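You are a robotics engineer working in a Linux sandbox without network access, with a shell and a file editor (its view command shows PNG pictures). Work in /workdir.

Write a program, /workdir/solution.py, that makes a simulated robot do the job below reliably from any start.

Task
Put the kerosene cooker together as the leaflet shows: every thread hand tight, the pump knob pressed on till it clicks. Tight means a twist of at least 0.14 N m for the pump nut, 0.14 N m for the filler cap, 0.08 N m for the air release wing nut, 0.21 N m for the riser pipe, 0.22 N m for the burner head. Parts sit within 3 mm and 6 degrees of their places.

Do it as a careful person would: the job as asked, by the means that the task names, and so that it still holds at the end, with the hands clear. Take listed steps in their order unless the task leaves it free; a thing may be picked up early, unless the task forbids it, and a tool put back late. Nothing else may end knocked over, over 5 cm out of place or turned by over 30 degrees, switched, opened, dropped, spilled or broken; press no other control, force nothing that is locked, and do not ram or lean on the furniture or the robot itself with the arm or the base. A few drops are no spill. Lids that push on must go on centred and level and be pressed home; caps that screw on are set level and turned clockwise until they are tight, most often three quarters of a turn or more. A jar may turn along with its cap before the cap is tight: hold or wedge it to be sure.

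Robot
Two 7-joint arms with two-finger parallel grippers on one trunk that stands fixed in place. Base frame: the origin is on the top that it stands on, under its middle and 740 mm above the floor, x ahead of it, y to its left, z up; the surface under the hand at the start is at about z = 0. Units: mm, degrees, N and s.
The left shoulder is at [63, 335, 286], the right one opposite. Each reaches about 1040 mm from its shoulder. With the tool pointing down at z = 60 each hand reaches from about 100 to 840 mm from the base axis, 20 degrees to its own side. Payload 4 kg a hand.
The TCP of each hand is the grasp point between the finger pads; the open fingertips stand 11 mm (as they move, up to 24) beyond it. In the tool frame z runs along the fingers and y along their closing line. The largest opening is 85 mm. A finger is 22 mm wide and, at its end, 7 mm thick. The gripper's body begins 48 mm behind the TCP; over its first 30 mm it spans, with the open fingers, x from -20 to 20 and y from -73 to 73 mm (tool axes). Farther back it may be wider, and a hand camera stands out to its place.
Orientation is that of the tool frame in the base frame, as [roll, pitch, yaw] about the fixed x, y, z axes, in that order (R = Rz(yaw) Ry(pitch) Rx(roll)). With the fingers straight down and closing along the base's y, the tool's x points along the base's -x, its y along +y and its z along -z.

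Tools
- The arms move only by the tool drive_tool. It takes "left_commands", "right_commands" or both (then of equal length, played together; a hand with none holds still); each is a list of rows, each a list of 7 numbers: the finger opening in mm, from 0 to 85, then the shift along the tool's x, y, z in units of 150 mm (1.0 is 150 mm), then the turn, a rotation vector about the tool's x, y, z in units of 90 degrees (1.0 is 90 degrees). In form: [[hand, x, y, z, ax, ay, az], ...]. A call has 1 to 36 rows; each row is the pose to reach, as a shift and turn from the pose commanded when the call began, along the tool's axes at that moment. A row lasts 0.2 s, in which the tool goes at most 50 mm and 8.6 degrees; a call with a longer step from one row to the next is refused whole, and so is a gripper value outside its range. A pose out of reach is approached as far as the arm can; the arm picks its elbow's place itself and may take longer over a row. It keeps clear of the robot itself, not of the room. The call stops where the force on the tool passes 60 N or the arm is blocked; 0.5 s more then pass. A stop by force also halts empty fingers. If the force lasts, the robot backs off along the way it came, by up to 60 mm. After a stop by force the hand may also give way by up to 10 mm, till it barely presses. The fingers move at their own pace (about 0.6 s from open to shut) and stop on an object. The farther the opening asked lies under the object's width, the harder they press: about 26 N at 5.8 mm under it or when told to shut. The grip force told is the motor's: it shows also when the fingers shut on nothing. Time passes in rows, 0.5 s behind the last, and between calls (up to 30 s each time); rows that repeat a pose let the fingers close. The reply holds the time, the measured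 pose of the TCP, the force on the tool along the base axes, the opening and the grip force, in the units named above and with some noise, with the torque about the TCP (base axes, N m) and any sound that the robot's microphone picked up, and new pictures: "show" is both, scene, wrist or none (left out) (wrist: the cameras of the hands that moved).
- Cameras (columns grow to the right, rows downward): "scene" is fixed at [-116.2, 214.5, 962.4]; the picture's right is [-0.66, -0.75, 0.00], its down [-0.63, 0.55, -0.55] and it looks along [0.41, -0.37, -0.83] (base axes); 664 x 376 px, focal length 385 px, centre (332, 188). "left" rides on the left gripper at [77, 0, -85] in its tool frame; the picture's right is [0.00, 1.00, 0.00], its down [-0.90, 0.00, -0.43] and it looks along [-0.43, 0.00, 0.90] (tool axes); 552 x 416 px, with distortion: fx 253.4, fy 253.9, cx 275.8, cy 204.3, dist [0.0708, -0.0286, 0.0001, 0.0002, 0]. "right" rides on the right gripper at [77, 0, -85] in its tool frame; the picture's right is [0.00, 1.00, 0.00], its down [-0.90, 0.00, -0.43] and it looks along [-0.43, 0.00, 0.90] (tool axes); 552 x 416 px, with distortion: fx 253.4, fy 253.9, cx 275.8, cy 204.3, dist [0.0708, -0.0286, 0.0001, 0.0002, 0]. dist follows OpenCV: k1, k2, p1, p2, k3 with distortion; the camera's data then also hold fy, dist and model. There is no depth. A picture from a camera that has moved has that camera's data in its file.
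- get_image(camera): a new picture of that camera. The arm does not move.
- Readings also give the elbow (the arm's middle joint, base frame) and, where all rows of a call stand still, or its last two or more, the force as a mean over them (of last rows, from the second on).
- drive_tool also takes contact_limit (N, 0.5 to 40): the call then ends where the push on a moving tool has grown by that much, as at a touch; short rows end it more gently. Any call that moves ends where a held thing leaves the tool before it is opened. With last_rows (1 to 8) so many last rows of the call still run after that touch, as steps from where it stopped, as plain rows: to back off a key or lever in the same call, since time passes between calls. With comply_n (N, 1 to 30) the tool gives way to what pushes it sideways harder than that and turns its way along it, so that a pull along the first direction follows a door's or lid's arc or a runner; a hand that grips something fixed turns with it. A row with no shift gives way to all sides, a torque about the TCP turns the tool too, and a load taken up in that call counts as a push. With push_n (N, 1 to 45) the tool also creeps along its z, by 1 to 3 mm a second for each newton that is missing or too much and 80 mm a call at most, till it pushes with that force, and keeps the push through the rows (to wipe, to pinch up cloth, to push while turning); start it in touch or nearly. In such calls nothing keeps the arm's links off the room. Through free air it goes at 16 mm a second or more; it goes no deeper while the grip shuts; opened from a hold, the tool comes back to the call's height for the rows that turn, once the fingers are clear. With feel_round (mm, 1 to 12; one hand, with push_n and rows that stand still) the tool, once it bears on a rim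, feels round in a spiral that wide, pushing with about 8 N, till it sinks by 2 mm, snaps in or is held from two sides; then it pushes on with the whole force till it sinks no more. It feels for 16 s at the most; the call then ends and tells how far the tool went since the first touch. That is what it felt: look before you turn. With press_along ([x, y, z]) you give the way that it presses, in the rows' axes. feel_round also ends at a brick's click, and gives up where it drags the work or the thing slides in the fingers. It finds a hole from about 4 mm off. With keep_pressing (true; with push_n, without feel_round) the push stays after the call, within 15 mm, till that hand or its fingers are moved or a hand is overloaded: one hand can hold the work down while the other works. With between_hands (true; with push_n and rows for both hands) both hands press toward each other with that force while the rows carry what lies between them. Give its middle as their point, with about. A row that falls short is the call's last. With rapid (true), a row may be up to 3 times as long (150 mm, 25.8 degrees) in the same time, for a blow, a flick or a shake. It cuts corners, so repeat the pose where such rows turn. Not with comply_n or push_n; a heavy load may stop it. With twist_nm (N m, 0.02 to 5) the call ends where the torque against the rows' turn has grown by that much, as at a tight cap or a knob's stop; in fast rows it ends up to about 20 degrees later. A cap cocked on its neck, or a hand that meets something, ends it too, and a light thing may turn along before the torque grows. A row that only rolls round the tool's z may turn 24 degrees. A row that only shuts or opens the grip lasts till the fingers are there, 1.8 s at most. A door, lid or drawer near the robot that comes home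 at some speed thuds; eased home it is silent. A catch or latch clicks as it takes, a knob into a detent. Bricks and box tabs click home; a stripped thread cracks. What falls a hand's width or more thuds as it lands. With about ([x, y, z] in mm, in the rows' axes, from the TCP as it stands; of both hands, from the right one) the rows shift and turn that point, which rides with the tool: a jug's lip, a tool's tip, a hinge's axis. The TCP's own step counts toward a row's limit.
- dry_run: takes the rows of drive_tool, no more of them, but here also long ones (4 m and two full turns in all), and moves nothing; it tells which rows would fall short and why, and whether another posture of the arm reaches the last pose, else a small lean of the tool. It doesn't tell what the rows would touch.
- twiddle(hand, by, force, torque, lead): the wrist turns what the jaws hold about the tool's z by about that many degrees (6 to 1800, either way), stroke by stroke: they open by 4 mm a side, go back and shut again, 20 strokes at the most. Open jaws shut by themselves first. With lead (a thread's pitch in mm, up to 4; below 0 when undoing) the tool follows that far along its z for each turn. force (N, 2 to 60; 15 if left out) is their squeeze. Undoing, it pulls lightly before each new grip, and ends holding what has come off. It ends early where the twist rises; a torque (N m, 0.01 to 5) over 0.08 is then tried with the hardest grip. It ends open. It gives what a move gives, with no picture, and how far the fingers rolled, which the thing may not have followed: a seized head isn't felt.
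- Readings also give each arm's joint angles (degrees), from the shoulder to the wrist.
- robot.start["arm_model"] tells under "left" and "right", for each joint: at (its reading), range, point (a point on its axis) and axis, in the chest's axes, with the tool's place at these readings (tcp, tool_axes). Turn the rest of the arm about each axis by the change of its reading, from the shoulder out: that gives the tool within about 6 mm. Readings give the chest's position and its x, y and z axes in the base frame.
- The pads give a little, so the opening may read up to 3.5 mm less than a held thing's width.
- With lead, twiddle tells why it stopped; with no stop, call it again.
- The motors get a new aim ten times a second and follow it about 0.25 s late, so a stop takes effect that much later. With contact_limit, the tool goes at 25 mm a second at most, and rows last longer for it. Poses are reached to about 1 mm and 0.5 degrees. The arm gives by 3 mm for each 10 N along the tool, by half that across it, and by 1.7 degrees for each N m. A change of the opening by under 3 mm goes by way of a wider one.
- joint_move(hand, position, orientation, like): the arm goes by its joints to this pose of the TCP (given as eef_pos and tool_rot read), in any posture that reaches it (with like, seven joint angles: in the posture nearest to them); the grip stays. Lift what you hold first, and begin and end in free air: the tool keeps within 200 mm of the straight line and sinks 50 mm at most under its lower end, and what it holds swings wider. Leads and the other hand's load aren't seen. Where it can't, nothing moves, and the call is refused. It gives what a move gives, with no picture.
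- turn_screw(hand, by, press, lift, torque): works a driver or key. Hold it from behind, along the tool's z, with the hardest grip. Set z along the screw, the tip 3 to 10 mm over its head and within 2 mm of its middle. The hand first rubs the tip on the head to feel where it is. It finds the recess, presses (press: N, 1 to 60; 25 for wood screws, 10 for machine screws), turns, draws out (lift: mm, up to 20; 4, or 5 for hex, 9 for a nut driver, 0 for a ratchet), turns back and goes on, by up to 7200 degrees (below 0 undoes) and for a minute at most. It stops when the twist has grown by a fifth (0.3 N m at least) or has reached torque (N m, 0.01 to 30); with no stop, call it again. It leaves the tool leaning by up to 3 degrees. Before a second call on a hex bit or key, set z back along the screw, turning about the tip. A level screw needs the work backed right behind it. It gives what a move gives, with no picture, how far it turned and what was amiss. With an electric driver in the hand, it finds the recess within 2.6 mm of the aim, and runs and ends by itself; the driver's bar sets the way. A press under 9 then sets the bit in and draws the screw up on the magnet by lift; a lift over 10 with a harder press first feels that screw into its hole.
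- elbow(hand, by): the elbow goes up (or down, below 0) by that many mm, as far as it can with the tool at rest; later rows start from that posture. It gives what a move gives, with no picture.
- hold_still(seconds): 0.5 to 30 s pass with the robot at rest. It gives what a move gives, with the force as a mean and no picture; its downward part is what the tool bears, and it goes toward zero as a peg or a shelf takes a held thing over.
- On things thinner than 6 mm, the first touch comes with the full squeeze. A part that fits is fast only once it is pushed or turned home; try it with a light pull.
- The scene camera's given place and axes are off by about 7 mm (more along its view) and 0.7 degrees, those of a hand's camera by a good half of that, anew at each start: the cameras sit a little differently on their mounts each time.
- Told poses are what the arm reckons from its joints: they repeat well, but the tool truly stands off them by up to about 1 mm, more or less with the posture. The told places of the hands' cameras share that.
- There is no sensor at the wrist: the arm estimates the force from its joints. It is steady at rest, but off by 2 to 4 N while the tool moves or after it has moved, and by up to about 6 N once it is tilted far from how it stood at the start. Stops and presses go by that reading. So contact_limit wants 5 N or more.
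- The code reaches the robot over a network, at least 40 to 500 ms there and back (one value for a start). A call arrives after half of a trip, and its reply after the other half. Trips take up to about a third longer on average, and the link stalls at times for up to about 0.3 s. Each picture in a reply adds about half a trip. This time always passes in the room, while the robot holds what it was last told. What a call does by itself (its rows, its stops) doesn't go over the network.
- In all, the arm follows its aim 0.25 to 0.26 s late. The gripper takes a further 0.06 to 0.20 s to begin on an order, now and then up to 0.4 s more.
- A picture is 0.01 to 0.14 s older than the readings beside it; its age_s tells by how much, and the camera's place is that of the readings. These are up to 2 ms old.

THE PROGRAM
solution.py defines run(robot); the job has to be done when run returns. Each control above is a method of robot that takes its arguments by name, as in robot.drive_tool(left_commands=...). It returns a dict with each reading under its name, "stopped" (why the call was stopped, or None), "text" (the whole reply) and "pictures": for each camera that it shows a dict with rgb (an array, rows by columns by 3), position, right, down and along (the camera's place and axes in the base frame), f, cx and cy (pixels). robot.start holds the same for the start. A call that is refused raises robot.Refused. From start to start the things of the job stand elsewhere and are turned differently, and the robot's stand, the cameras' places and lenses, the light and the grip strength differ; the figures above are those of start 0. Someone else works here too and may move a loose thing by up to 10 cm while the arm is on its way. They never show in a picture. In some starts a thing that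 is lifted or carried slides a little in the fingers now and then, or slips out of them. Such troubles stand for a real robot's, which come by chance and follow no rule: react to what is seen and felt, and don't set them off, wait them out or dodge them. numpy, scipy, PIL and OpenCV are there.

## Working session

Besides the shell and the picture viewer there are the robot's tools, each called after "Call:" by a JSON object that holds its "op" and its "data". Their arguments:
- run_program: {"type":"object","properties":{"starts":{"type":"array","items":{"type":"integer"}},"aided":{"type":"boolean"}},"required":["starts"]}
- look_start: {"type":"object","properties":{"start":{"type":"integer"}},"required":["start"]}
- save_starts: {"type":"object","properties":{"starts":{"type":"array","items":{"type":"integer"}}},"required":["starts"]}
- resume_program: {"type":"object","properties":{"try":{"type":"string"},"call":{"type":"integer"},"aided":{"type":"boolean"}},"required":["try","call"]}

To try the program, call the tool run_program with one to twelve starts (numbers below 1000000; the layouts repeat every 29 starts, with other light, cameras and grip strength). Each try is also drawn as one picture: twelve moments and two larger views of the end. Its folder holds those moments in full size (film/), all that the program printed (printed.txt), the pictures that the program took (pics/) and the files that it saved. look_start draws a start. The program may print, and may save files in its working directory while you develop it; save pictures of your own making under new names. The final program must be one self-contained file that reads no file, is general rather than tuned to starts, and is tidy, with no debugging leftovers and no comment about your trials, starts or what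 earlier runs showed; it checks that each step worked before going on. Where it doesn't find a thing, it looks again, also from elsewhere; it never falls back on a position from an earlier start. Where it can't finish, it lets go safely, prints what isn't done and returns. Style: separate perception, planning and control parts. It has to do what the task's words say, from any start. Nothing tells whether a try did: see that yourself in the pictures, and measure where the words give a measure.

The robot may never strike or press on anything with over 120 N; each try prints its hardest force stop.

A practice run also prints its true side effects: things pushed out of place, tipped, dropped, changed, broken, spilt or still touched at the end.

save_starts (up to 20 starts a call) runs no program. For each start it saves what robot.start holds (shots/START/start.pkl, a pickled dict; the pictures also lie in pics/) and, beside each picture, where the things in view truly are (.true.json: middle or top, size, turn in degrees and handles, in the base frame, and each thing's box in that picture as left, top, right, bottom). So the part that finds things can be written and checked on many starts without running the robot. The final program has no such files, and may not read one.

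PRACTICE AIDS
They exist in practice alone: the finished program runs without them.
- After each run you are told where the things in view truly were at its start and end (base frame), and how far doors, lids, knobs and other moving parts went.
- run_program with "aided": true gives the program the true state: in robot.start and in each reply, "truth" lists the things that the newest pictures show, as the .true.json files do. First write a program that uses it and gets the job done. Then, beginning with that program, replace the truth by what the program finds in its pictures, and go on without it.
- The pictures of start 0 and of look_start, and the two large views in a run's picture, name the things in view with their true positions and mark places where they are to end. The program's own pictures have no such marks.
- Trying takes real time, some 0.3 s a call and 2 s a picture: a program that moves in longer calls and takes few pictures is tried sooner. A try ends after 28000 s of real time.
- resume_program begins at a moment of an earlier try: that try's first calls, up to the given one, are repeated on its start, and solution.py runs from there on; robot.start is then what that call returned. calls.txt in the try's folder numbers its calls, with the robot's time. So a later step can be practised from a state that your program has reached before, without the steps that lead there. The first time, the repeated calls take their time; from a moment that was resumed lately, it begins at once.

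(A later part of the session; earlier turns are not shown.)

```bash
cd /workdir; for s in 18 3; do echo "#### $s"; sed -e 's/\[(\[.*//' runs/018_start$s/log.txt | cut -c1-150 | grep -v "went\|view_from" | awk '/==/{f=1} f' | grep -v "find_cooker" | head -110; done
```

```text
#### 18
 219.6 #55 == filler cap cpu 55 mem 293 18:33:58
 219.6 #55   plan ('R', np.float64(7.7), 'lean 25', (array([  30., -650.,    0.]), 0)) 0.8s
 258.9 #58   find_again v22 iller cap q0.70 n114 [ 116.8 -494.8    8.5] t0.0 moved [ 0.2  0.2 -0.2] 
 261.9 #60   find_again v23 iller cap q0.72 n264 [ 116.8 -494.8    8.3] t0.0 moved [ 0.  -0.  -0.2] 
 265.0 #61   probe 10 False left 0.5 part  [0.7, -1.7, -0.7]
 269.1 #63   lifted 34.3 30.7 [ 9. -0. 28.]
 272.6 #65   find_in_hand v24 q0.77 n133 d[ 0.1 -0.   0. ] r[-0.  0.  0.] at [  29.9 -650.1   53.1] 
 276.6 #67   probe 6 True left 2.6 part [  29.9 -649.7   -0.4] [0.9, -0.2, 0.6]
 279.4 #69   plan ('R', np.float64(7.0), 'lean 8', None) 0.9s
 284.6 #72   find_again v25 iller cap q0.69 n113 [  30.3 -650.     8.5] t0.0 moved [ 0.3 -0.  -0. ] 
 287.6 #74   find_again v26 iller cap q0.67 n270 [  30.1 -650.1    8.4] t0.0 moved [-0.2 -0.1 -0.1] 
 291.0 #75   probe 10 False left 1.0 part  [0.6, -0.3, 1.5]
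 294.5 #77   lifted 34.3 30.2 [ 3.2 -0.  28.2]
 301.9 #80   find_in_hand v27 q0.76 n136 d[ 0.1 -0.   0. ] r[ 0.  0. -0.] at [ 229.6 -426.5  128.4] 
 305.0 #82   find_in_hand v28 q0.75 n136 d[ 0. -0.  0.] r[-0.  0.  0.] at [ 230.1 -427.   110.5] 
 308.6 #84   probe 6 True left 8.5 part [ 230.  -425.6   90.3] [0.3, -0.4, 2.8]
 313.8 #86   stroke 60/1080  twist -0.01 [ 229.8 -427.2  118.3] [ 11.5 -17.3]
 322.0 #89   stroke 120/1080  twist 0.00 [ 230.7 -426.8  118. ] [ 12.1 -17.3]
 330.8 #92   stroke 180/1080  twist 0.05 [ 230.7 -426.5  117.9] [ 12.8 -17.1]
 339.2 #95   stroke 240/1080  twist -0.07 [ 230.5 -426.8  117.6] [ 13.4 -16.7]
 347.6 #98   stroke 300/1080  twist 0.07 [ 230.8 -427.   117.3] [ 13.9 -16.5]
 355.6 #101   stroke 360/1080  twist 0.11 [ 230.1 -426.7  116.8] [ 14.3 -17.2]
 363.9 #104   stroke 420/1080  twist 0.04 [ 229.6 -427.   116.2] [ 12.  -17.2]
 372.3 #107   stroke 480/1080  twist 0.01 [ 230.3 -426.5  116. ] [ 12.6 -17. ]
 380.1 #110   stroke 540/1080  twist 0.01 [ 230.2 -426.7  116.3] [ 13.2 -16.8]
 388.1 #113   stroke 600/1080  twist 0.13 [ 229.7 -426.9  116.1] [ 13.7 -16.1]
 396.0 #116   stroke 660/1080  twist 0.00 [ 230.5 -426.7  116.2] [ 14.2 -16.3]
 404.2 #119   stroke 720/1080  twist 0.00 [ 229.7 -426.3  115.9] [ 14.6 -16.1]
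 412.9 #122   stroke 780/1080  twist 0.07 [ 230.2 -425.9  116.4] [ 14.9 -15.8]
 421.3 #125   stroke 840/1080  twist 0.00 [ 229.5 -426.9  115.2] [ 15.4 -16.6]
 430.1 #128   stroke 900/1080  twist 0.03 [ 230.2 -426.   115.6] [ 15.6 -15.6]
 438.5 #131   stroke 960/1080  twist 0.01 [ 230.  -425.7  114.9] [ 15.9 -15.6]
 446.4 #134   stroke 1020/1080  twist -0.03 [ 229.6 -426.8  114.6] [ 16.3 -16.1]
 455.1 #137   stroke 1080/1080  twist 0.29 [ 229.5 -426.7  113.8] [ 16.4 -15.7]
 461.8 #140   stroke 1082/1080 RESISTED twist 0.02 [ 230.7 -425.4  114.5] [ 5.8 19. ]
 467.2 #143   stroke 1083/1080 RESISTED twist -0.05 [ 230.6 -425.5  114.2] [ 5.6 21. ]
 470.0 #145   find_on_cooker v29 iller cap q0.66 n156 [ 229.5 -425.2   94.6] t0.2 d[-0.  -0.1  0.1] 
 470.0 #145 DONE filler cap
 470.0 #145 == cooker leg cpu 60 mem 294 18:41:22
 470.0 #145   plan ('R', np.float64(0.6), 'lean 0', None) 0.7s
 478.5 #148   find_again v30 ooker leg q0.60 n110 [176.7 -51.5 105.5] t0.2 moved [-0.2 -0.6 -0. ] 
 481.6 #150   find_again v31 ooker leg q0.71 n236 [176.7 -51.7 105.5] t0.2 moved [ 0.1 -0.3 -0. ] 
 484.7 #151   probe 10 False left 0.6 part  [0.3, -0.5, 1.0]
 489.5 #153   lifted 11.9 23.4 [  0.9  -0.  179.1]
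 495.1 #155   find_in_hand v32 q0.72 n137 d[ 1.6 -0.  -0. ] r[-0.   0.4 -0. ] at [ 371.1 -432.5  199.3] 
 498.2 #157   find_in_hand v33 q0.70 n136 d[ 0.5  0.1 -0. ] r[-0.1  0.1 -0. ] at [ 370.2 -433.9  181.8] 
 505.8 #159   probe 6 True left 5.8 part [ 369.1 -432.    32. ] [0.7, -0.6, 1.6]
 509.8 #162   find_on_cooker v34 ooker leg q0.65 n123 [ 369.7 -432.5  129.5] t0.1 d[0.1 0.  0. ] 
 509.8 #162 DONE cooker leg
 509.8 #162 == cooker leg cpu 62 mem 294 18:42:14
 509.8 #162   plan ('R', np.float64(0.6), 'lean 0', None) 0.7s
 519.8 #166   find_again v35 ooker leg q0.60 n111 [ 176.8 -103.1  105.5] t0.5 moved [-0.7 -0.4 -0. ] 
 522.8 #168   find_again v36 ooker leg q0.73 n241 [ 176.5 -103.5  105.5] t0.2 moved [-0.3 -0.4 -0. ] 
 526.1 #169   probe 10 False left 0.6 part  [1.2, 0.1, 2.1]
 530.7 #171   lifted 11.9 22.4 [  1.3  -0.  178.9]
 536.1 #173   find_in_hand v37 q0.83 n137 d[-2.5  0.2  0. ] r[-0.  -0.5  0. ] at [ 252.2 -358.8  199.8] 
 539.3 #175   find_in_hand v38 q0.81 n136 d[-1.5 -0.  -0. ] r[-0.  -0.4 -0. ] at [ 253.1 -358.9  181.3] 
 542.5 #177   probe 6 True left 49.0 part [ 253.4 -357.9   74.8] [-0.7, 0.2, 0.5]
 549.4 #181   find_in_hand v39 q0.84 n135 d[-0.8 -0.1 -0. ] r[ 0.  -0.2  0. ] at [ 253.5 -358.5  199.5] 
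 552.7 #183   find_in_hand v40 q0.83 n135 d[-0.4 -0.  -0. ] r[ 0.  -0.1  0. ] at [ 254.  -359.2  181.3] 
 556.1 #185   probe 6 True left 48.9 part [ 253.1 -358.1   74.7] [0.6, -0.1, 1.2]
 575.0 #187   probe 6 True left 46.8 part [ 252.8 -357.3   72.7] [-0.6, 0.6, -0.3]
 581.9 #191   find_in_hand v41 q0.81 n134 d[-0.9  0.  -0. ] r[-0.  -0.1 -0. ] at [ 252.1 -358.1  199.8] 
 585.0 #193   find_in_hand v42 q0.82 n133 d[-0.5 -0.   0. ] r[0. 0. 0.] at [ 253.6 -358.7  181.6] 
 588.6 #195   probe 6 True left 46.6 part [ 252.7 -359.6   72.9] [0.5, 0.1, 0.7]
 611.2 #197   probe 6 False left 1.1 part [ 253.1 -356.3   27.1] [0.8, -2.4, 10.9]
 619.5 #201   find_in_hand v43 q0.84 n133 d[-0.3  0.4  0. ] r[-0.1  0.2 -0. ] at [ 252.1 -357.8  196.9] 
 622.4 #203   find_in_hand v44 q0.83 n132 d[ 0.1 -0.1  0. ] r[0.  0.1 0. ] at [ 254.7 -356.7  181.1] 
 626.0 #205   probe 6 True left 45.7 part [ 255.6 -356.2   72.2] [1.2, -0.3, 1.7]
 644.7 #207   probe 6 True left 44.8 part [ 255.9 -356.9   70.8] [0.4, 0.0, 1.3]
 646.2 #208 SETBACK it doesn't go on None insert<mount
 656.6 #212   find_in_hand v45 q0.83 n132 d[ 0.4 -0.3  0. ] r[0.1 0.2 0. ] at [ 176.3 -103.9  150.6] 
 660.2 #214   probe 6 True left 33.2 part [ 176.7 -102.4   36.2] [1.2, -0.2, 0.7]
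 663.0 #216   plan ('R', np.float64(0.6), 'lean 0', None) 0.7s
 667.4 #219   find_again v46 ooker leg q0.62 n107 [ 175.9 -103.3  105.5] t0.1 moved [-0.6  0.2 -0. ] 
 670.4 #221   find_again v47 ooker leg q0.70 n236 [ 175.9 -103.7  105.4] t0.1 moved [-0.  -0.4 -0. ] 
 673.5 #222   probe 10 False left 0.5 part  [0.7, 0.0, 2.2]
 678.0 #224   lifted 11.6 21.8 [  0.1  -0.  179. ]
 683.2 #226   find_in_hand v48 q0.83 n135 d[-1.7  0.1 -0. ] r[-0.  -0.5 -0. ] at [ 254.  -356.3  199.4] 
 686.3 #228   find_in_hand v49 q0.82 n134 d[-1.1 -0.  -0. ] r[ 0.  -0.3  0. ] at [ 253.9 -356.6  181.8] 
 689.6 #230   probe 6 True left 48.1 part [ 255.  -357.6   74.6] [-0.3, 1.6, -0.3]
 696.4 #234   find_in_hand v50 q0.77 n135 d[-0.7 -0.1 -0. ] r[ 0. -0.  0.] at [ 253.5 -356.7  199.4] 
 699.6 #236   find_in_hand v51 q0.75 n134 d[-0.3 -0.  -0. ] r[ 0.  -0.1  0. ] at [ 255.  -357.9  181.5] 
 707.3 #238   probe 6 True left 6.1 part [ 252.7 -356.9   32.4] [-0.4, -0.3, 2.1]
 711.5 #241   find_on_cooker v52 ooker leg q0.66 n122 [ 253.9 -357.3  129.1] t0.3 d[-0.2 -0.1 -0.3] 
 711.5 #241 DONE cooker leg
 711.5 #241 == cooker leg cpu 73 mem 294 18:47:15
 711.5 #241   plan ('R', np.float64(1.4), 'lean 8', None) 1.3s
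 721.0 #245   find_again v53 ooker leg q0.56 n109 [ 176.4 -207.7  105.5] t0.4 moved [-1.9  0.6 -0. ] 
 724.0 #247   find_again v54 ooker leg q0.58 n240 [ 175.8 -207.7  105.5] t0.1 moved [-0.6 -0.1 -0. ] 
 727.2 #248   probe 10 False left 0.5 part  [-0.5, 0.6, 0.7]
 732.0 #250   lifted 11.9 21.7 [ 23.7  -0.  179.2]
 740.6 #253   find_in_hand v55 q0.78 n141 d[-0.9 -0.2  0. ] r[ 0.  -0.1  0. ] at [ 179.4 -471.2  199.9] 
 743.8 #255   find_in_hand v56 q0.77 n141 d[-0.1  0.   0. ] r[-0. -0.  0.] at [ 179.5 -472.   181.6] 
 751.6 #257   probe 6 True left 3.3 part [ 179.9 -472.1   30.1] [0.2, 0.7, 1.4]
 755.7 #260   find_on_cooker v57 ooker leg q0.65 n126 [ 179.3 -471.5  129.2] t0.3 d[ 0.   0.2 -0.3] 
 755.7 #260 DONE cooker leg
 755.7 #260 == cooker leg cpu 77 mem 294 18:48:10
 755.7 #260   plan ('R', np.float64(0.6), 'lean 0', None) 0.7s
 767.6 #264   find_again v58 ooker leg q0.64 n110 [ 176.4 -155.1  105.5] t0.3 moved [-1.3 -0.3 -0. ] 
 770.5 #266   find_again v59 ooker leg q0.74 n240 [ 176.2 -155.6  105.5] t0.1 moved [-0.2 -0.5 -0. ] 
 773.9 #267   probe 10 False left 0.7 part  [0.4, -0.2, 1.0]
 777.3 #269   lifted 11.9 22.0 [ -0.2  -0.  178.5]
 788.1 #273   find_in_hand v60 q0.77 n135 d[-0.2  0.2 -0. ] r[-0.  -0.2 -0. ] at [ 294.5 -546.9  199.6] 
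 791.3 #275   find_in_hand v61 q0.78 n135 d[0. 0. 0.] r[ 0. -0.  0.] at [ 295.6 -546.7  181.5] 
 799.1 #277   probe 6 True left 3.7 part [ 295.6 -547.7   30.2] [0.3, 0.7, 3.1]
 803.0 #280   find_on_cooker v62 ooker leg q0.48 n123 [ 294.7 -546.9  129.4] t0.2 d[-0.1 -0.1 -0.1] 
 803.0 #280 DONE cooker leg
 803.0 #280 == pan support cpu 81 mem 294 18:49:08
 803.0 #280   plan ('R', np.float64(0.6), 'lean 0', None) 0.3s
#### 3
 212.0 #56 == air release wing nut cpu 46 mem 294 18:34:33
 212.0 #56   plan ('R', np.float64(5.8), 'lean 0', (array([270., 100.,   0.]), 0)) 0.8s
 251.0 #60   find_again v22  wing nut q0.54 n79 [ 265.6 -622.7   14. ] t0.0 moved [-0.1  0.4  0. ] 
 253.4 #62   find_again v23  wing nut q0.60 n187 [ 265.7 -622.6   14. ] t0.0 moved [ 0.1  0.1 -0. ] 
 256.5 #63   probe 10 False left 1.1 part  [0.7, 1.3, -0.4]
 258.7 #65   lifted 4.0 25.1 [-0.2 -0.  38.1]
 264.3 #67 STOPPED right stopped (right hand): the held thing left the tool; the commanded pose is now the measured one [ 470.  -427.8  165.5] [0.8, 3
 264.3 #67 SETBACK it slipped out of the fingers [ 470.  -427.8  165.5] call<swing<follow<travel<set_down
 264.3 #67 SEARCH air release wing nut [ 470.  -427.8  165.5]
 276.1 #72   small 2.2s
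 305.0 #76   small 4.3s
 346.3 #84   small 2.6s 
       wing nut q0.63 n148 [ 288.  -608.5    5.3] t99.8
 346.3 #84   plan None 0.1s
 346.3 #84 SETBACK there is no way to take it [ 288.  -608.5    5.3] plan<take
 346.3 #84 SEARCH air release wing nut [ 288.  -608.5    5.3]
 376.2 #88   small 1.9s 
       wing nut q0.51 n93 [ 287.8 -609.4    6. ] t97.9
 389.2 #92   small 2.2s 
       wing nut q0.56 n181 [ 287.9 -609.4    5.8] t98.6
 389.2 #92   plan None 0.1s
 389.2 #92 SETBACK there is no way to take it [ 287.9 -609.4    5.8] plan<take
 389.2 #92 SEARCH air release wing nut [ 287.9 -609.4    5.8]
 407.3 #96   small 1.4s 
       wing nut q0.50 n93 [ 288.1 -609.5    6.3] t98.7
 423.8 #100   small 3.2s 
       wing nut q0.54 n183 [ 288.  -609.4    5.7] t101.2
 423.8 #100   plan None 0.1s
 423.8 #100 SETBACK there is no way to take it [ 288.  -609.4    5.7] plan<take
 423.8 #100 IMPASSE the air release wing nut could not be mounted
 423.8 #100 == cooker leg cpu 70 mem 294 18:39:16
 423.8 #100   plan ('R', np.float64(0.6), 'lean 0', None) 0.6s
 438.9 #104   find_again v40 ooker leg q0.50 n106 [145.6  50.1 105.5] t0.2 moved [ 0.4 -0.1 -0. ] 
 441.1 #106   find_again v41 ooker leg q0.61 n238 [145.4  49.3 105.5] t0.1 moved [-0.2 -0.8 -0. ] 
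 444.1 #107   probe 10 False left 0.5 part  [-0.8, 1.9, -0.3]
 448.4 #109   lifted 12.0 20.3 [  0.4  -0.  178.6]
 451.8 #111   find_in_hand v42 q0.74 n137 d[ 0.5 -0.1 -0. ] r[0.1 0.4 0. ] at [ 231.  -106.7  199.5] 
 454.1 #113   find_in_hand v43 q0.74 n138 d[ 0.1 -0.  -0. ] r[ 0.   0.2 -0. ] at [ 231.9 -105.3  181.5] 
 460.6 #115   probe 6 True left 9.0 part [ 231.2 -107.6   35.1] [-1.0, 2.1, -2.1]
 467.2 #119   find_in_hand v44 q0.75 n138 d[ 0.3  0.2 -0. ] r[-0.   0.1  0. ] at [ 231.8 -106.   200.3] 
 469.6 #121   find_in_hand v45 q0.76 n138 d[-0.2  0.   0. ] r[-0. -0.  0.] at [ 231.8 -106.2  181.1] 
 475.4 #123   probe 6 True left 15.1 part [ 231.7 -105.8   41.1] [-0.5, 0.1, -1.6]
 479.7 #124 STOPPED right stopped in row 2 (right hand): it sank and bears again, or is held from two sides; the commanded pose is now the measured on
 479.7 #124   felt [ 231.8 -106.5  208.3] {'stopped': 'stopped in row 2 (right hand): it sank and bears again, or is held from two sides; the commande
 480.9 #125   probe 6 True left 3.7 part [ 232.5 -104.8   29.7] [-1.0, 1.2, 1.1]
 484.3 #128   find_on_cooker v46 ooker leg q0.64 n126 [ 231.2 -106.8  129.5] t0.5 d[-0.2  0.  -0. ] 
 484.3 #128 DONE cooker leg
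 484.3 #128 == cooker leg cpu 73 mem 294 18:41:00
 484.3 #128   plan ('R', np.float64(0.6), 'lean 0', None) 0.7s
 490.9 #132   find_again v47 ooker leg q0.53 n106 [128.  152.1 105.5] t0.1 moved [ 0.5 -0.5 -0. ] 
 493.1 #134   find_again v48 ooker leg q0.68 n238 [127.8 151.  105.5] t0.1 moved [-0.3 -1.  -0. ] 
 496.0 #135   probe 10 False left 0.7 part  [0.0, 1.8, -0.1]
 500.8 #137   lifted 12.0 20.2 [  1.3  -0.  178.9]
 505.6 #140   find_in_hand v49 q0.68 n135 d[-1.5 -0.3  0. ] r[ 0.1 -0.1  0. ] at [ 96.8 -81.2 199.9] 
 508.1 #142   find_in_hand v50 q0.68 n137 d[-0.9 -0.1 -0. ] r[ 0.  -0.1  0. ] at [ 96.7 -79.6 181. ] 
 510.8 #144   probe 6 True left 48.1 part [ 97.7 -79.1  74.4] [-0.2, 2.5, -0.9]
 516.4 #148   find_in_hand v51 q0.68 n134 d[-1.1  0.3 -0. ] r[-0.1 -0.4 -0. ] at [ 96.5 -79.3 199.7] 
 518.8 #150   find_in_hand v52 q0.72 n132 d[0.2 0.1 0. ] r[-0.  0. -0.] at [ 97.1 -78.2 181.8] 
 521.4 #152   probe 6 True left 48.0 part [ 97.1 -78.2  74.4] [-0.6, 1.3, 0.9]
 539.7 #154   probe 6 True left 46.5 part [ 96.5 -80.1  72.5] [-1.6, 1.1, -0.2]
 545.4 #158   find_in_hand v53 q0.67 n134 d[-0.1  0.2  0. ] r[-0.1 -0.  -0. ] at [ 96.  -80.6 199.5] 
 547.8 #160   find_in_hand v54 q0.75 n130 d[-0.6 -0.1 -0. ] r[ 0.  -0.1  0. ] at [ 96.4 -79.4 181.5] 
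 550.6 #162   probe 6 True left 46.5 part [ 97.2 -78.7  72.5] [-1.2, 1.3, 0.8]
 569.2 #164   probe 6 True left 44.7 part [ 97.7 -76.8  70.7] [-0.4, 1.2, -1.3]
 575.2 #168   find_in_hand v55 q0.70 n131 d[-0.3  0.5 -0. ] r[-0.1 -0.1 -0. ] at [ 96.7 -80.2 199.3] 
 577.7 #170   find_in_hand v56 q0.67 n131 d[-0.3 -0.  -0. ] r[-0.  -0.1  0. ] at [ 97.2 -79.4 181.6] 
 580.9 #172   probe 6 True left 40.8 part [ 97.7 -79.2  67.6] [-1.2, 1.6, 0.1]
 599.4 #174   probe 6 True left 39.5 part [ 97.7 -76.7  65.5] [-0.9, 0.4, -1.7]
 600.6 #175 SETBACK it doesn't go on None insert<mount
 608.2 #179   find_in_hand v57 q0.76 n128 d[-1.5 -0.5 -0. ] r[ 0.1 -0.4  0. ] at [127.  150.  150.2] 
 613.9 #181   probe 6 False left 0.7 part [128.1 151.6   2.8] [-0.7, 2.7, -1.1]
 616.1 #183   plan ('R', np.float64(0.6), 'lean 0', None) 0.6s
 621.1 #187   find_again v58 ooker leg q0.53 n108 [128.7 151.6 105.5] t0.5 moved [ 0.9  0.6 -0. ] 
 623.3 #189   find_again v59 ooker leg q0.67 n239 [128.7 150.9 105.5] t0.4 moved [ 0.  -0.7 -0. ] 
 626.0 #190   probe 10 False left 0.2 part  [-0.3, 1.5, 0.7]
 630.2 #192   lifted 12.0 20.2 [  0.3  -0.  179.3]
 635.1 #195   find_in_hand v60 q0.72 n132 d[-1.1 -0.1 -0. ] r[ 0.  -0.1 -0. ] at [ 96.8 -80.3 199.8] 
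 637.5 #197   find_in_hand v61 q0.68 n134 d[-0.1 -0.1 -0. ] r[ 0. -0.  0.] at [ 97.1 -78.7 181.3] 
 640.1 #199   probe 6 True left 48.3 part [ 96.1 -79.1  74.5] [-1.5, 0.5, -0.2]
 645.9 #203   find_in_hand v62 q0.72 n133 d[-0.6 -0.  -0. ] r[-0.  -0.2  0. ] at [ 97.1 -79.4 200. ] 
 648.3 #205   find_in_hand v63 q0.71 n133 d[-0.3 -0.  -0. ] r[-0.  -0.1  0. ] at [ 97.  -79.1 181.2] 
 651.0 #207   probe 6 True left 48.3 part [ 97.  -78.   74.3] [-0.5, 2.3, -1.4]
 669.5 #209   probe 6 True left 46.2 part [ 95.9 -78.2  72.2] [-0.7, 2.1, -0.9]
 675.3 #213   find_in_hand v64 q0.66 n133 d[-0.1  0.4 -0. ] r[-0.1 -0.1 -0. ] at [ 96.8 -80.6 200. ] 
 677.6 #215   find_in_hand v65 q0.67 n133 d[-0.3 -0.1 -0. ] r[ 0.  -0.1  0. ] at [ 97.2 -78.9 181.5] 
 680.4 #217   probe 6 True left 45.7 part [ 97.  -78.8  72.2] [-1.7, 2.2, 1.3]
 698.8 #219   probe 6 True left 44.3 part [ 96.8 -76.7  70.3] [-1.0, 1.7, -0.3]
 704.7 #223   find_in_hand v66 q0.75 n135 d[-0.8  0.1  0. ] r[-0.  0. -0.] at [ 96.2 -80.4 199.9] 
 707.1 #225   find_in_hand v67 q0.71 n134 d[-0.4 -0.1 -0. ] r[ 0. -0.  0.] at [ 97.1 -79.2 181.5] 
 712.5 #227   probe 6 True left 20.3 part [ 96.7 -81.3  46.3] [-0.7, -0.7, -2.0]
 718.0 #228 STOPPED right stopped in row 2 (right hand): it sank and bears again, or is held from two sides; the commanded pose is now the measured on
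 718.0 #228   felt [ 96.1 -80.  217. ] {'stopped': 'stopped in row 2 (right hand): it sank and bears again, or is held from two sides; the commanded p
 719.3 #229   probe 6 True left 11.6 part [ 97.9 -77.7  37.6] [-1.1, 0.1, -0.8]
 721.3 #230 SETBACK it doesn't go on None insert<mount
 729.0 #234   find_in_hand v68 q0.74 n130 d[-2.1  0.  -0. ] r[ 0.  -0.3 -0. ] at [128.6 149.3 150.2] 
 732.4 #236   probe 6 True left 32.3 part [128.  150.2  35.3] [-0.6, 1.8, 0.1]
 734.8 #238   plan ('R', np.float64(0.6), 'lean 0', None) 0.7s
 738.3 #241   find_again v69 ooker leg q0.08 n108 [130.4 142.3 105.1] t4.7 moved [ 1.7 -8.6 -0.3] 
 738.3 #241 SETBACK it isn't where it was seen [128.7 150.9 105.5] confirm<take
 738.3 #241 SEARCH cooker leg [128.7 150.9 105.5]
 738.3 #241 ABORT
 738.3 #241 END cpu 87 18:47:32
```

```bash
cd /workdir; cat src/d_view.py; cat pre.py plib.py | head -80; free -m; cat /sys/fs/cgroup/memory.max 2>/dev/null
```

```text
TABLE_TINT = np.float32([0.23, 0.10])


class Lens:
    """Where a camera sits on what carries it, and how it sees the colour of the table."""

    def __init__(self, mount):
        self.mount, self.table = mount, None

    def learn_table(self, views):
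        tints = np.concatenate([view.tint[view.open > 0] for view in views])
        self.table = np.median(tints[tints[:, 0] > 0.7 * np.percentile(tints[:, 0], 92)], axis=0)


def camera_pose(picture):
    axes = np.array([picture["right"], picture["down"], picture["along"]]).T
    return pose_of(picture["position"], Rotation.from_matrix(axes).as_matrix())


class View:
    """A picture, with the pose of the tool that carried the camera and the opening of its fingers."""

    def __init__(self, picture, lens, tool=np.eye(4), width=None):
        self.lens, self.tool, self.width = lens, tool, width
        self.focal = np.array([picture["f"], picture.get("fy", picture["f"])])
        self.centre = np.array([picture["cx"], picture["cy"]]) - 0.5
        self.radial = np.array(picture.get("dist", (0, 0)))[:2]
        self.rgb = cv2.GaussianBlur(np.asarray(picture["rgb"], np.float32), (0, 0), 0.6)
        self.open = np.zeros(self.rgb.shape[:2], np.uint8)
        self.open[3:-3, 3:-3] = 255

    @property
    def pose(self):
        return self.tool @ self.lens.mount

    @property
    def eye(self):
        return self.pose[:3, 3]

    def project(self, points):
        local = carry(inverse(self.pose), points)
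        xy = np.clip(local[..., :2] / np.maximum(local[..., 2:], 1e-3), -4, 4)
        r2 = np.minimum((xy ** 2).sum(-1, keepdims=True), 2.2)
        return xy * (1 + self.radial[0] * r2 + self.radial[1] * r2 ** 2) * self.focal + self.centre

    def rays(self, pixels):
        bent = (np.asarray(pixels, float) - self.centre) / self.focal
        xy = bent
        for _ in range(5):
            r2 = (xy ** 2).sum(-1, keepdims=True)
            xy = bent / (1 + self.radial[0] * r2 + self.radial[1] * r2 ** 2)
        return unit(np.concatenate([xy, np.ones_like(xy[..., :1])], -1)) @ self.pose[:3, :3].T

    def on_plane(self, pixels, height):
        rays = self.rays(pixels)
        return self.eye + rays * (height - self.eye[2]) / np.minimum(rays[..., 2:], -1e-3)

    def shows(self, pixels):
        return sample(self.open, pixels) > 250

    def silhouette(self, clouds, margin):
        """A mask over the convex hulls of some sets of points."""
        mask = np.zeros_like(self.open)
        for cloud in clouds:
            hull = cv2.convexHull(np.round(self.project(cloud) * 8).astype(np.int32))
            cv2.fillConvexPoly(mask, hull, 255, shift=3)
        return cv2.dilate(mask, disc(margin)) > 0

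    def mask_fingers(self):
        self.open[self.silhouette([carry(self.tool, plate.corners) for plate in fingers(self.width)], 2)] = 0
        return self

    @property
    def tint(self):
        """The logarithms of green over red and of green over blue."""
        logs = np.log(cv2.GaussianBlur(self.rgb, (0, 0), 1.0) + 6)
        return logs[..., 1:2] - logs[..., ::2]

    @cached_property
    def bare(self):
        """A mask of the bare table: patches of its colour, with the glare that they shade into."""
        green, blue = np.moveaxis(self.tint - self.lens.table * [0, 1], 2, 0).astype(np.float32)
        green /= self.lens.table[0]
        bright = np.log(cv2.GaussianBlur(self.rgb[..., 1], (0, 0), 1.0) + 25)
        steep = [np.hypot(*np.gradient(cv2.GaussianBlur(image, (0, 0), 1.0))) for image in (green, bright)]
        smooth = self.open * ((green > 0.15) & (np.abs(blue) < 0.17) & (steep[0] < 0.045) & (steep[1] < 0.05))
        count, patches = cv2.connectedComponents(cv2.morphologyEx(smooth, cv2.MORPH_OPEN, disc(3)), connectivity=4)
        sure = ndimage.mean(green > 0.78, patches, np.arange(count)) > 0.3
        sure[0] = False
        return cv2.dilate(np.uint8(255) * sure[patches], disc(1))

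    @cached_property
    def colour(self):
        """The tint against grey, and the logarithm of the brightness against that of the table nearby."""
        bright, bare = np.log(self.rgb[..., 1] + 6), np.float32(self.bare[::8, ::8] > 0)
        level = (cv2.GaussianBlur(bare * bright[::8, ::8], (0, 0), 7) + 0.01 * np.median(bright)) / (cv2.GaussianBlur(bare, (0, 0), 7) + 0.01)
        return np.dstack([self.tint - self.lens.table + TABLE_TINT, bright - cv2.resize(level, bright.shape[::-1])]).astype(np.float32)

    @cached_property
    def flow(self):
        """The strength of edges with twice their direction, as two channels."""
        gx, gy = (cv2.Sobel(self.rgb, cv2.CV_32F, *d, scale=0.25) for d in ((1, 0), (0, 1)))
        tensor = np.dstack([(gx * gx - gy * gy).sum(2), 2 * (gx * gy).sum(2)])
        tensor /= (self.rgb.mean(2, keepdims=True) + 40) ** 2
        tensor /= np.linalg.norm(tensor, axis=2, keepdims=True) + 0.12 ** 2
        return cv2.GaussianBlur(tensor * (self.open[..., None] > 0), (0, 0), 1.0)


def disc(radius):
    return cv2.getStructuringElement(cv2.MORPH_ELLIPSE, (2 * radius + 1,) * 2)


def sample(image, pixels):
    """The image at an array of pixel positions, interpolated."""
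    flat = np.asarray(pixels, np.float32).reshape(-1, 2)
    count = len(flat)
    grid = np.zeros((count // 512 + 1, 512, 2), np.float32)
    grid.reshape(-1, 2)[:count] = flat
    values = cv2.remap(image, grid, None, cv2.INTER_LINEAR).reshape(-1, *image.shape[2:])[:count]
    return values.reshape(np.shape(pixels)[:-1] + image.shape[2:])


def contour(view, solids, pose, others=(), spacing=2.5):
    """The visible edge points of a body (in its own frame), with their pixels and normals in the picture."""
    eye = carry(inverse(pose), view.eye)
    step = spacing * np.linalg.norm(eye) / view.focal[0]
    points, tangents, outward = map(np.concatenate, zip(*(solid.edges(eye, step) for solid in solids)))
    pixels = view.project(carry(pose, points))
    keep = view.shows(pixels)
    keep[keep] = ~hidden(carry(pose, points + 0.25 * outward)[keep], view.eye, [(solids, pose), *others])
    points, pixels = points[keep], pixels[keep]
    along = unit(view.project(carry(pose, points + 0.1 * tangents[keep])) - pixels)
    return points, pixels, along[:, ::-1] * [1, -1]


def edge_match(view, solids, pose, trials, others, spacing):
    """How well a body's edges meet the picture's at each of some poses near the given one: (sums, count)."""
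    points, _, normals = contour(view, solids, pose, others, spacing)
    wanted = np.c_[normals[:, 0] ** 2 - normals[:, 1] ** 2, 2 * normals.prod(1)]
    moved = points @ trials[:, :3, :3].transpose(0, 2, 1) + trials[:, None, :3, 3]
    return (sample(view.flow, view.project(moved)) * wanted).sum((1, 2)), len(points)


def nearest_edges(view, pixels, normals, sigma):
    """For each pixel: how far along its normal the likeliest edge lies, and how clear it is (0 to 1)."""
    steps = span(math.ceil(2.5 * sigma) + 1, 0.5)
    line = pixels[:, None] + steps[:, None] * normals[:, None]
    along = (normals[:, ::-1] * [1, -1])[:, None]
    profile = sum(sample(view.rgb, line + k * along) for k in (-1, 0, 1)) / 3
    slope = np.linalg.norm(profile[:, 2:] - profile[:, :-2], axis=-1) / (profile[:, 1:-1].mean(-1) + 40)
    before, here, after = slope[:, :-2], slope[:, 1:-1], slope[:, 2:]
    clarity = here ** 2 / (here ** 2 + 0.06 ** 2) * ((here >= before) & (here > after)) * view.shows(line[:, 2:-2])
    best = np.argmax(clarity * here ** 0.25 * np.exp(-0.5 * (steps[2:-2] / sigma) ** 2), axis=1)
    pick = np.arange(len(pixels)), best
    fine = (before[pick] - after[pick]) / np.minimum(before[pick] - 2 * here[pick] + after[pick], -1e-9) / 2
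    return steps[2:-2][best] + 0.5 * np.clip(fine, -0.5, 0.5), clarity[pick]


@dataclass
class Fit:
    values: np.ndarray
    support: float      # the share of the model's edges that the pictures confirm
    count: int
    spread: np.ndarray  # the standard error of each value


def fit_edges(scene, start, slack, sigmas=(3, 2, 1.2, 0.8, 0.8), spacing=2.5):
    """Adjust some values until the edges of bodies meet those in the pictures.

    scene(values) lists (view, solids, their pose, bodies in front); slack tells how far
    each value is expected to be from its start."""
    start, slack = np.array(start, float), np.array(slack, float)
    values, info = start.copy(), np.diag(slack ** -2.0)
    miss = clarity = np.zeros(0)
    for sigma in sigmas:
        found = []
        for view, solids, pose, others in scene(values):
            points, pixels, normals = contour(view, solids, pose, others, spacing)
            offset, clear = nearest_edges(view, pixels, normals, sigma)
            found.append((points, normals, (pixels * normals).sum(1) + offset, clear))

        def misses(trial):
            return np.concatenate([(view.project(carry(pose, points)) * normals).sum(1) - goal
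                                   for (view, _, pose, _), (points, normals, goal, _) in zip(scene(trial), found)])

        clarity, miss = np.concatenate([f[3] for f in found]), misses(values)
        jacobian = np.array([(misses(values + 0.01 * e) - miss) / 0.01 for e in np.eye(len(values))]).T
        for _ in range(4):
            weight = clarity / (1 + (miss / (0.6 * sigma)) ** 2) ** 2
            info = jacobian.T @ (weight[:, None] * jacobian) + np.diag(slack ** -2.0)
            step = -np.linalg.solve(info, jacobian.T @ (weight * miss) + (values - start) / slack ** 2)
            values, miss = values + step, miss + jacobian @ step
    support = float(np.mean(clarity * np.exp(-0.5 * (miss / 0.8) ** 2))) if len(miss) else 0.0
    return Fit(values, support, len(miss), np.sqrt(np.diag(np.linalg.inv(info))))


for _f in ['a_head','b_shapes','c_hand','c_kinds','d_view','e_calib','e_find','f_kin','g_room','i_route','j_survey','k_grasp','l_arm','m_bench','n_job']: exec(open(f'src/{_f}.py').read())
exec(open('dev.py').read())
np.set_printoptions(precision=2,suppress=True,linewidth=170)
def load(run):
    S=pickle.load(open(f'runs/{run}/shots.pkl','rb')); lenses={}; out=[]
    for s in S:
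        p=dict(s['picture'])
        if p['rgb'].ndim<3: p['rgb']=cv2.imdecode(p['rgb'],1)
        lens=lenses.setdefault(s['side'],Lens(s['mount']))
        v=View(p,lens,s['tool'],s['width']).mask_fingers(); v.tag=s['tag']; v.side=s['side']; v.truth=s['truth']; out.append(v)
    for h,l in lenses.items(): l.learn_table([v for v in out if v.side==h and v.tag=='first'] or [v for v in out if v.side==h])
    return out
def show_map(a,shape=Room.SHAPE,top=320):
    im=cv2.applyColorMap(np.clip(a.reshape(shape)/top*255,0,255).astype(np.uint8),cv2.COLORMAP_TURBO)
    return cv2.resize(im[::-1,::-1],None,fx=2,fy=2,interpolation=cv2.INTER_NEAREST)

KINDS={k.name:k for k in globals().copy().values() if isinstance(k,Kind)}; KINDS['cooker tank']=TANK
def truths(vs):
    T={}
    for v in vs:
        for t in v.truth or []:
            if t['name'] in KINDS: T[(t['name'],tuple(t['centre']))]=t
    return list(T.values())
def verdict(th,T):
    if th is None: return 'NONE'
    c=[t for t in T if KINDS[t['name']] is th.kind]
    if not c: return f'{th.kind.name[:9]} q{th.quality:.2f} ?'
    t=min(c,key=lambda t:flat_distance(t['centre'],th.middle)); d=np.linalg.norm(th.middle-t['centre']); dt=tilt_of(th.pose)-t['tilt']
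    dy=wrapped(heading(th.pose[:3,0])-t['yaw']+(90 if th.kind is BOARD else 0),th.kind.period) if th.kind.period else 0
    return f"{th.kind.name[-9:]} q{th.quality:.2f} d{d:.0f}"+(f' TILT{tilt_of(th.pose):.0f}/{t["tilt"]}' if t['tilt'] or abs(dt)>3 else '')+(f' yaw{dy:.0f}' if abs(dy)>1.5 else '')
def load_cal(r):
    al=load(r); sc,m=pickle.load(open(f'runs/{r}/large.pkl','rb'))
    for v in al: v.lens.mount=m[v.side]
    return al,[Thing(KINDS[n],p) for n,p in sc]
exec(open('pre.py').read())
def linkages(k):
    s=pickle.load(open(f'shots/{k}/start.pkl','rb'))
    return [Linkage(s['arm_model'][h],np.array(s['chest position'])) for h in('left','right')], s['pictures']['scene']['position']
def play(room,L,tank,things):
    pl=Planner(room,L); last=None; out=[]
    for step in STEPS:
        t0=time.time(); c=[t for t in things if t.kind is step.kind]
        if not c: out.append(step.kind.name[-6:]+' -'); room.add(Thing(step.kind,tank.pose@step.place)); continue
        th=min(c,key=lambda t:flat_distance(t.middle,tank.middle)); things.remove(th); s=step.kind.name[-6:]; may=tilt_of(th.pose)+10
        for _ in range(4):
            p=pl.choose(th,step,tank.pose,may,last)
            if p is None: s+=' NONE'; break
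            last=p.linkage; lean=tilt_of(p.grip.pose@turn(X,180))*np.sign(-p.grip.pose[0,2])
            s+=f" {'LR'[L.index(last)]}{p.cost:.1f}"+(f'^{lean:.0f}' if abs(lean)>1 else '')
            if p.spot is None:
                if step.thread: room.refresh(without=th); s+=' w%d'%pl.seating(last,p.grip,step,tank.pose)[2]
                break
            room.remove(th); th=Thing(th.kind,p.spot); room.add(th); may=tilt_of(p.spot)-45; s+=f'>({p.spot[0,3]:.0f},{p.spot[1,3]:.0f},t{tilt_of(p.spot):.0f})'
        room.remove(th); room.add(Thing(step.kind,tank.pose@step.place))
        if time.time()-t0>8: s+=' %.0fs'%(time.time()-t0)
        out.append(s)
    return ' | '.join(out)
def scene(k):
    r=f'016_start{k}'; al,_=load_cal(r); L,mast=linkages(k); room=Room([l.foot for l in L])
    for v in al:
        if v.tag in('first','survey','tank'): room.carve(v)
    things=[Thing(KINDS[n],p,q) for n,p,q in pickle.load(open(f'runs/{r}/all.pkl','rb'))]; room.add(*things)
    return room,L,things
def tank_of(k):
    for f in sorted(glob.glob(f'shots/{k}/pics/*.true.json')):
        J=json.load(open(f)); T=J if isinstance(J,list) else J['things']
        for t in T:
            if t['name']=='cooker tank': return shift(*t['centre'][:2])@turn(Z,t['yaw'])
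               total        used        free      shared  buff/cache   available
Mem:            3984         328        3621          13         262        3656
Swap:              0           0           0
```

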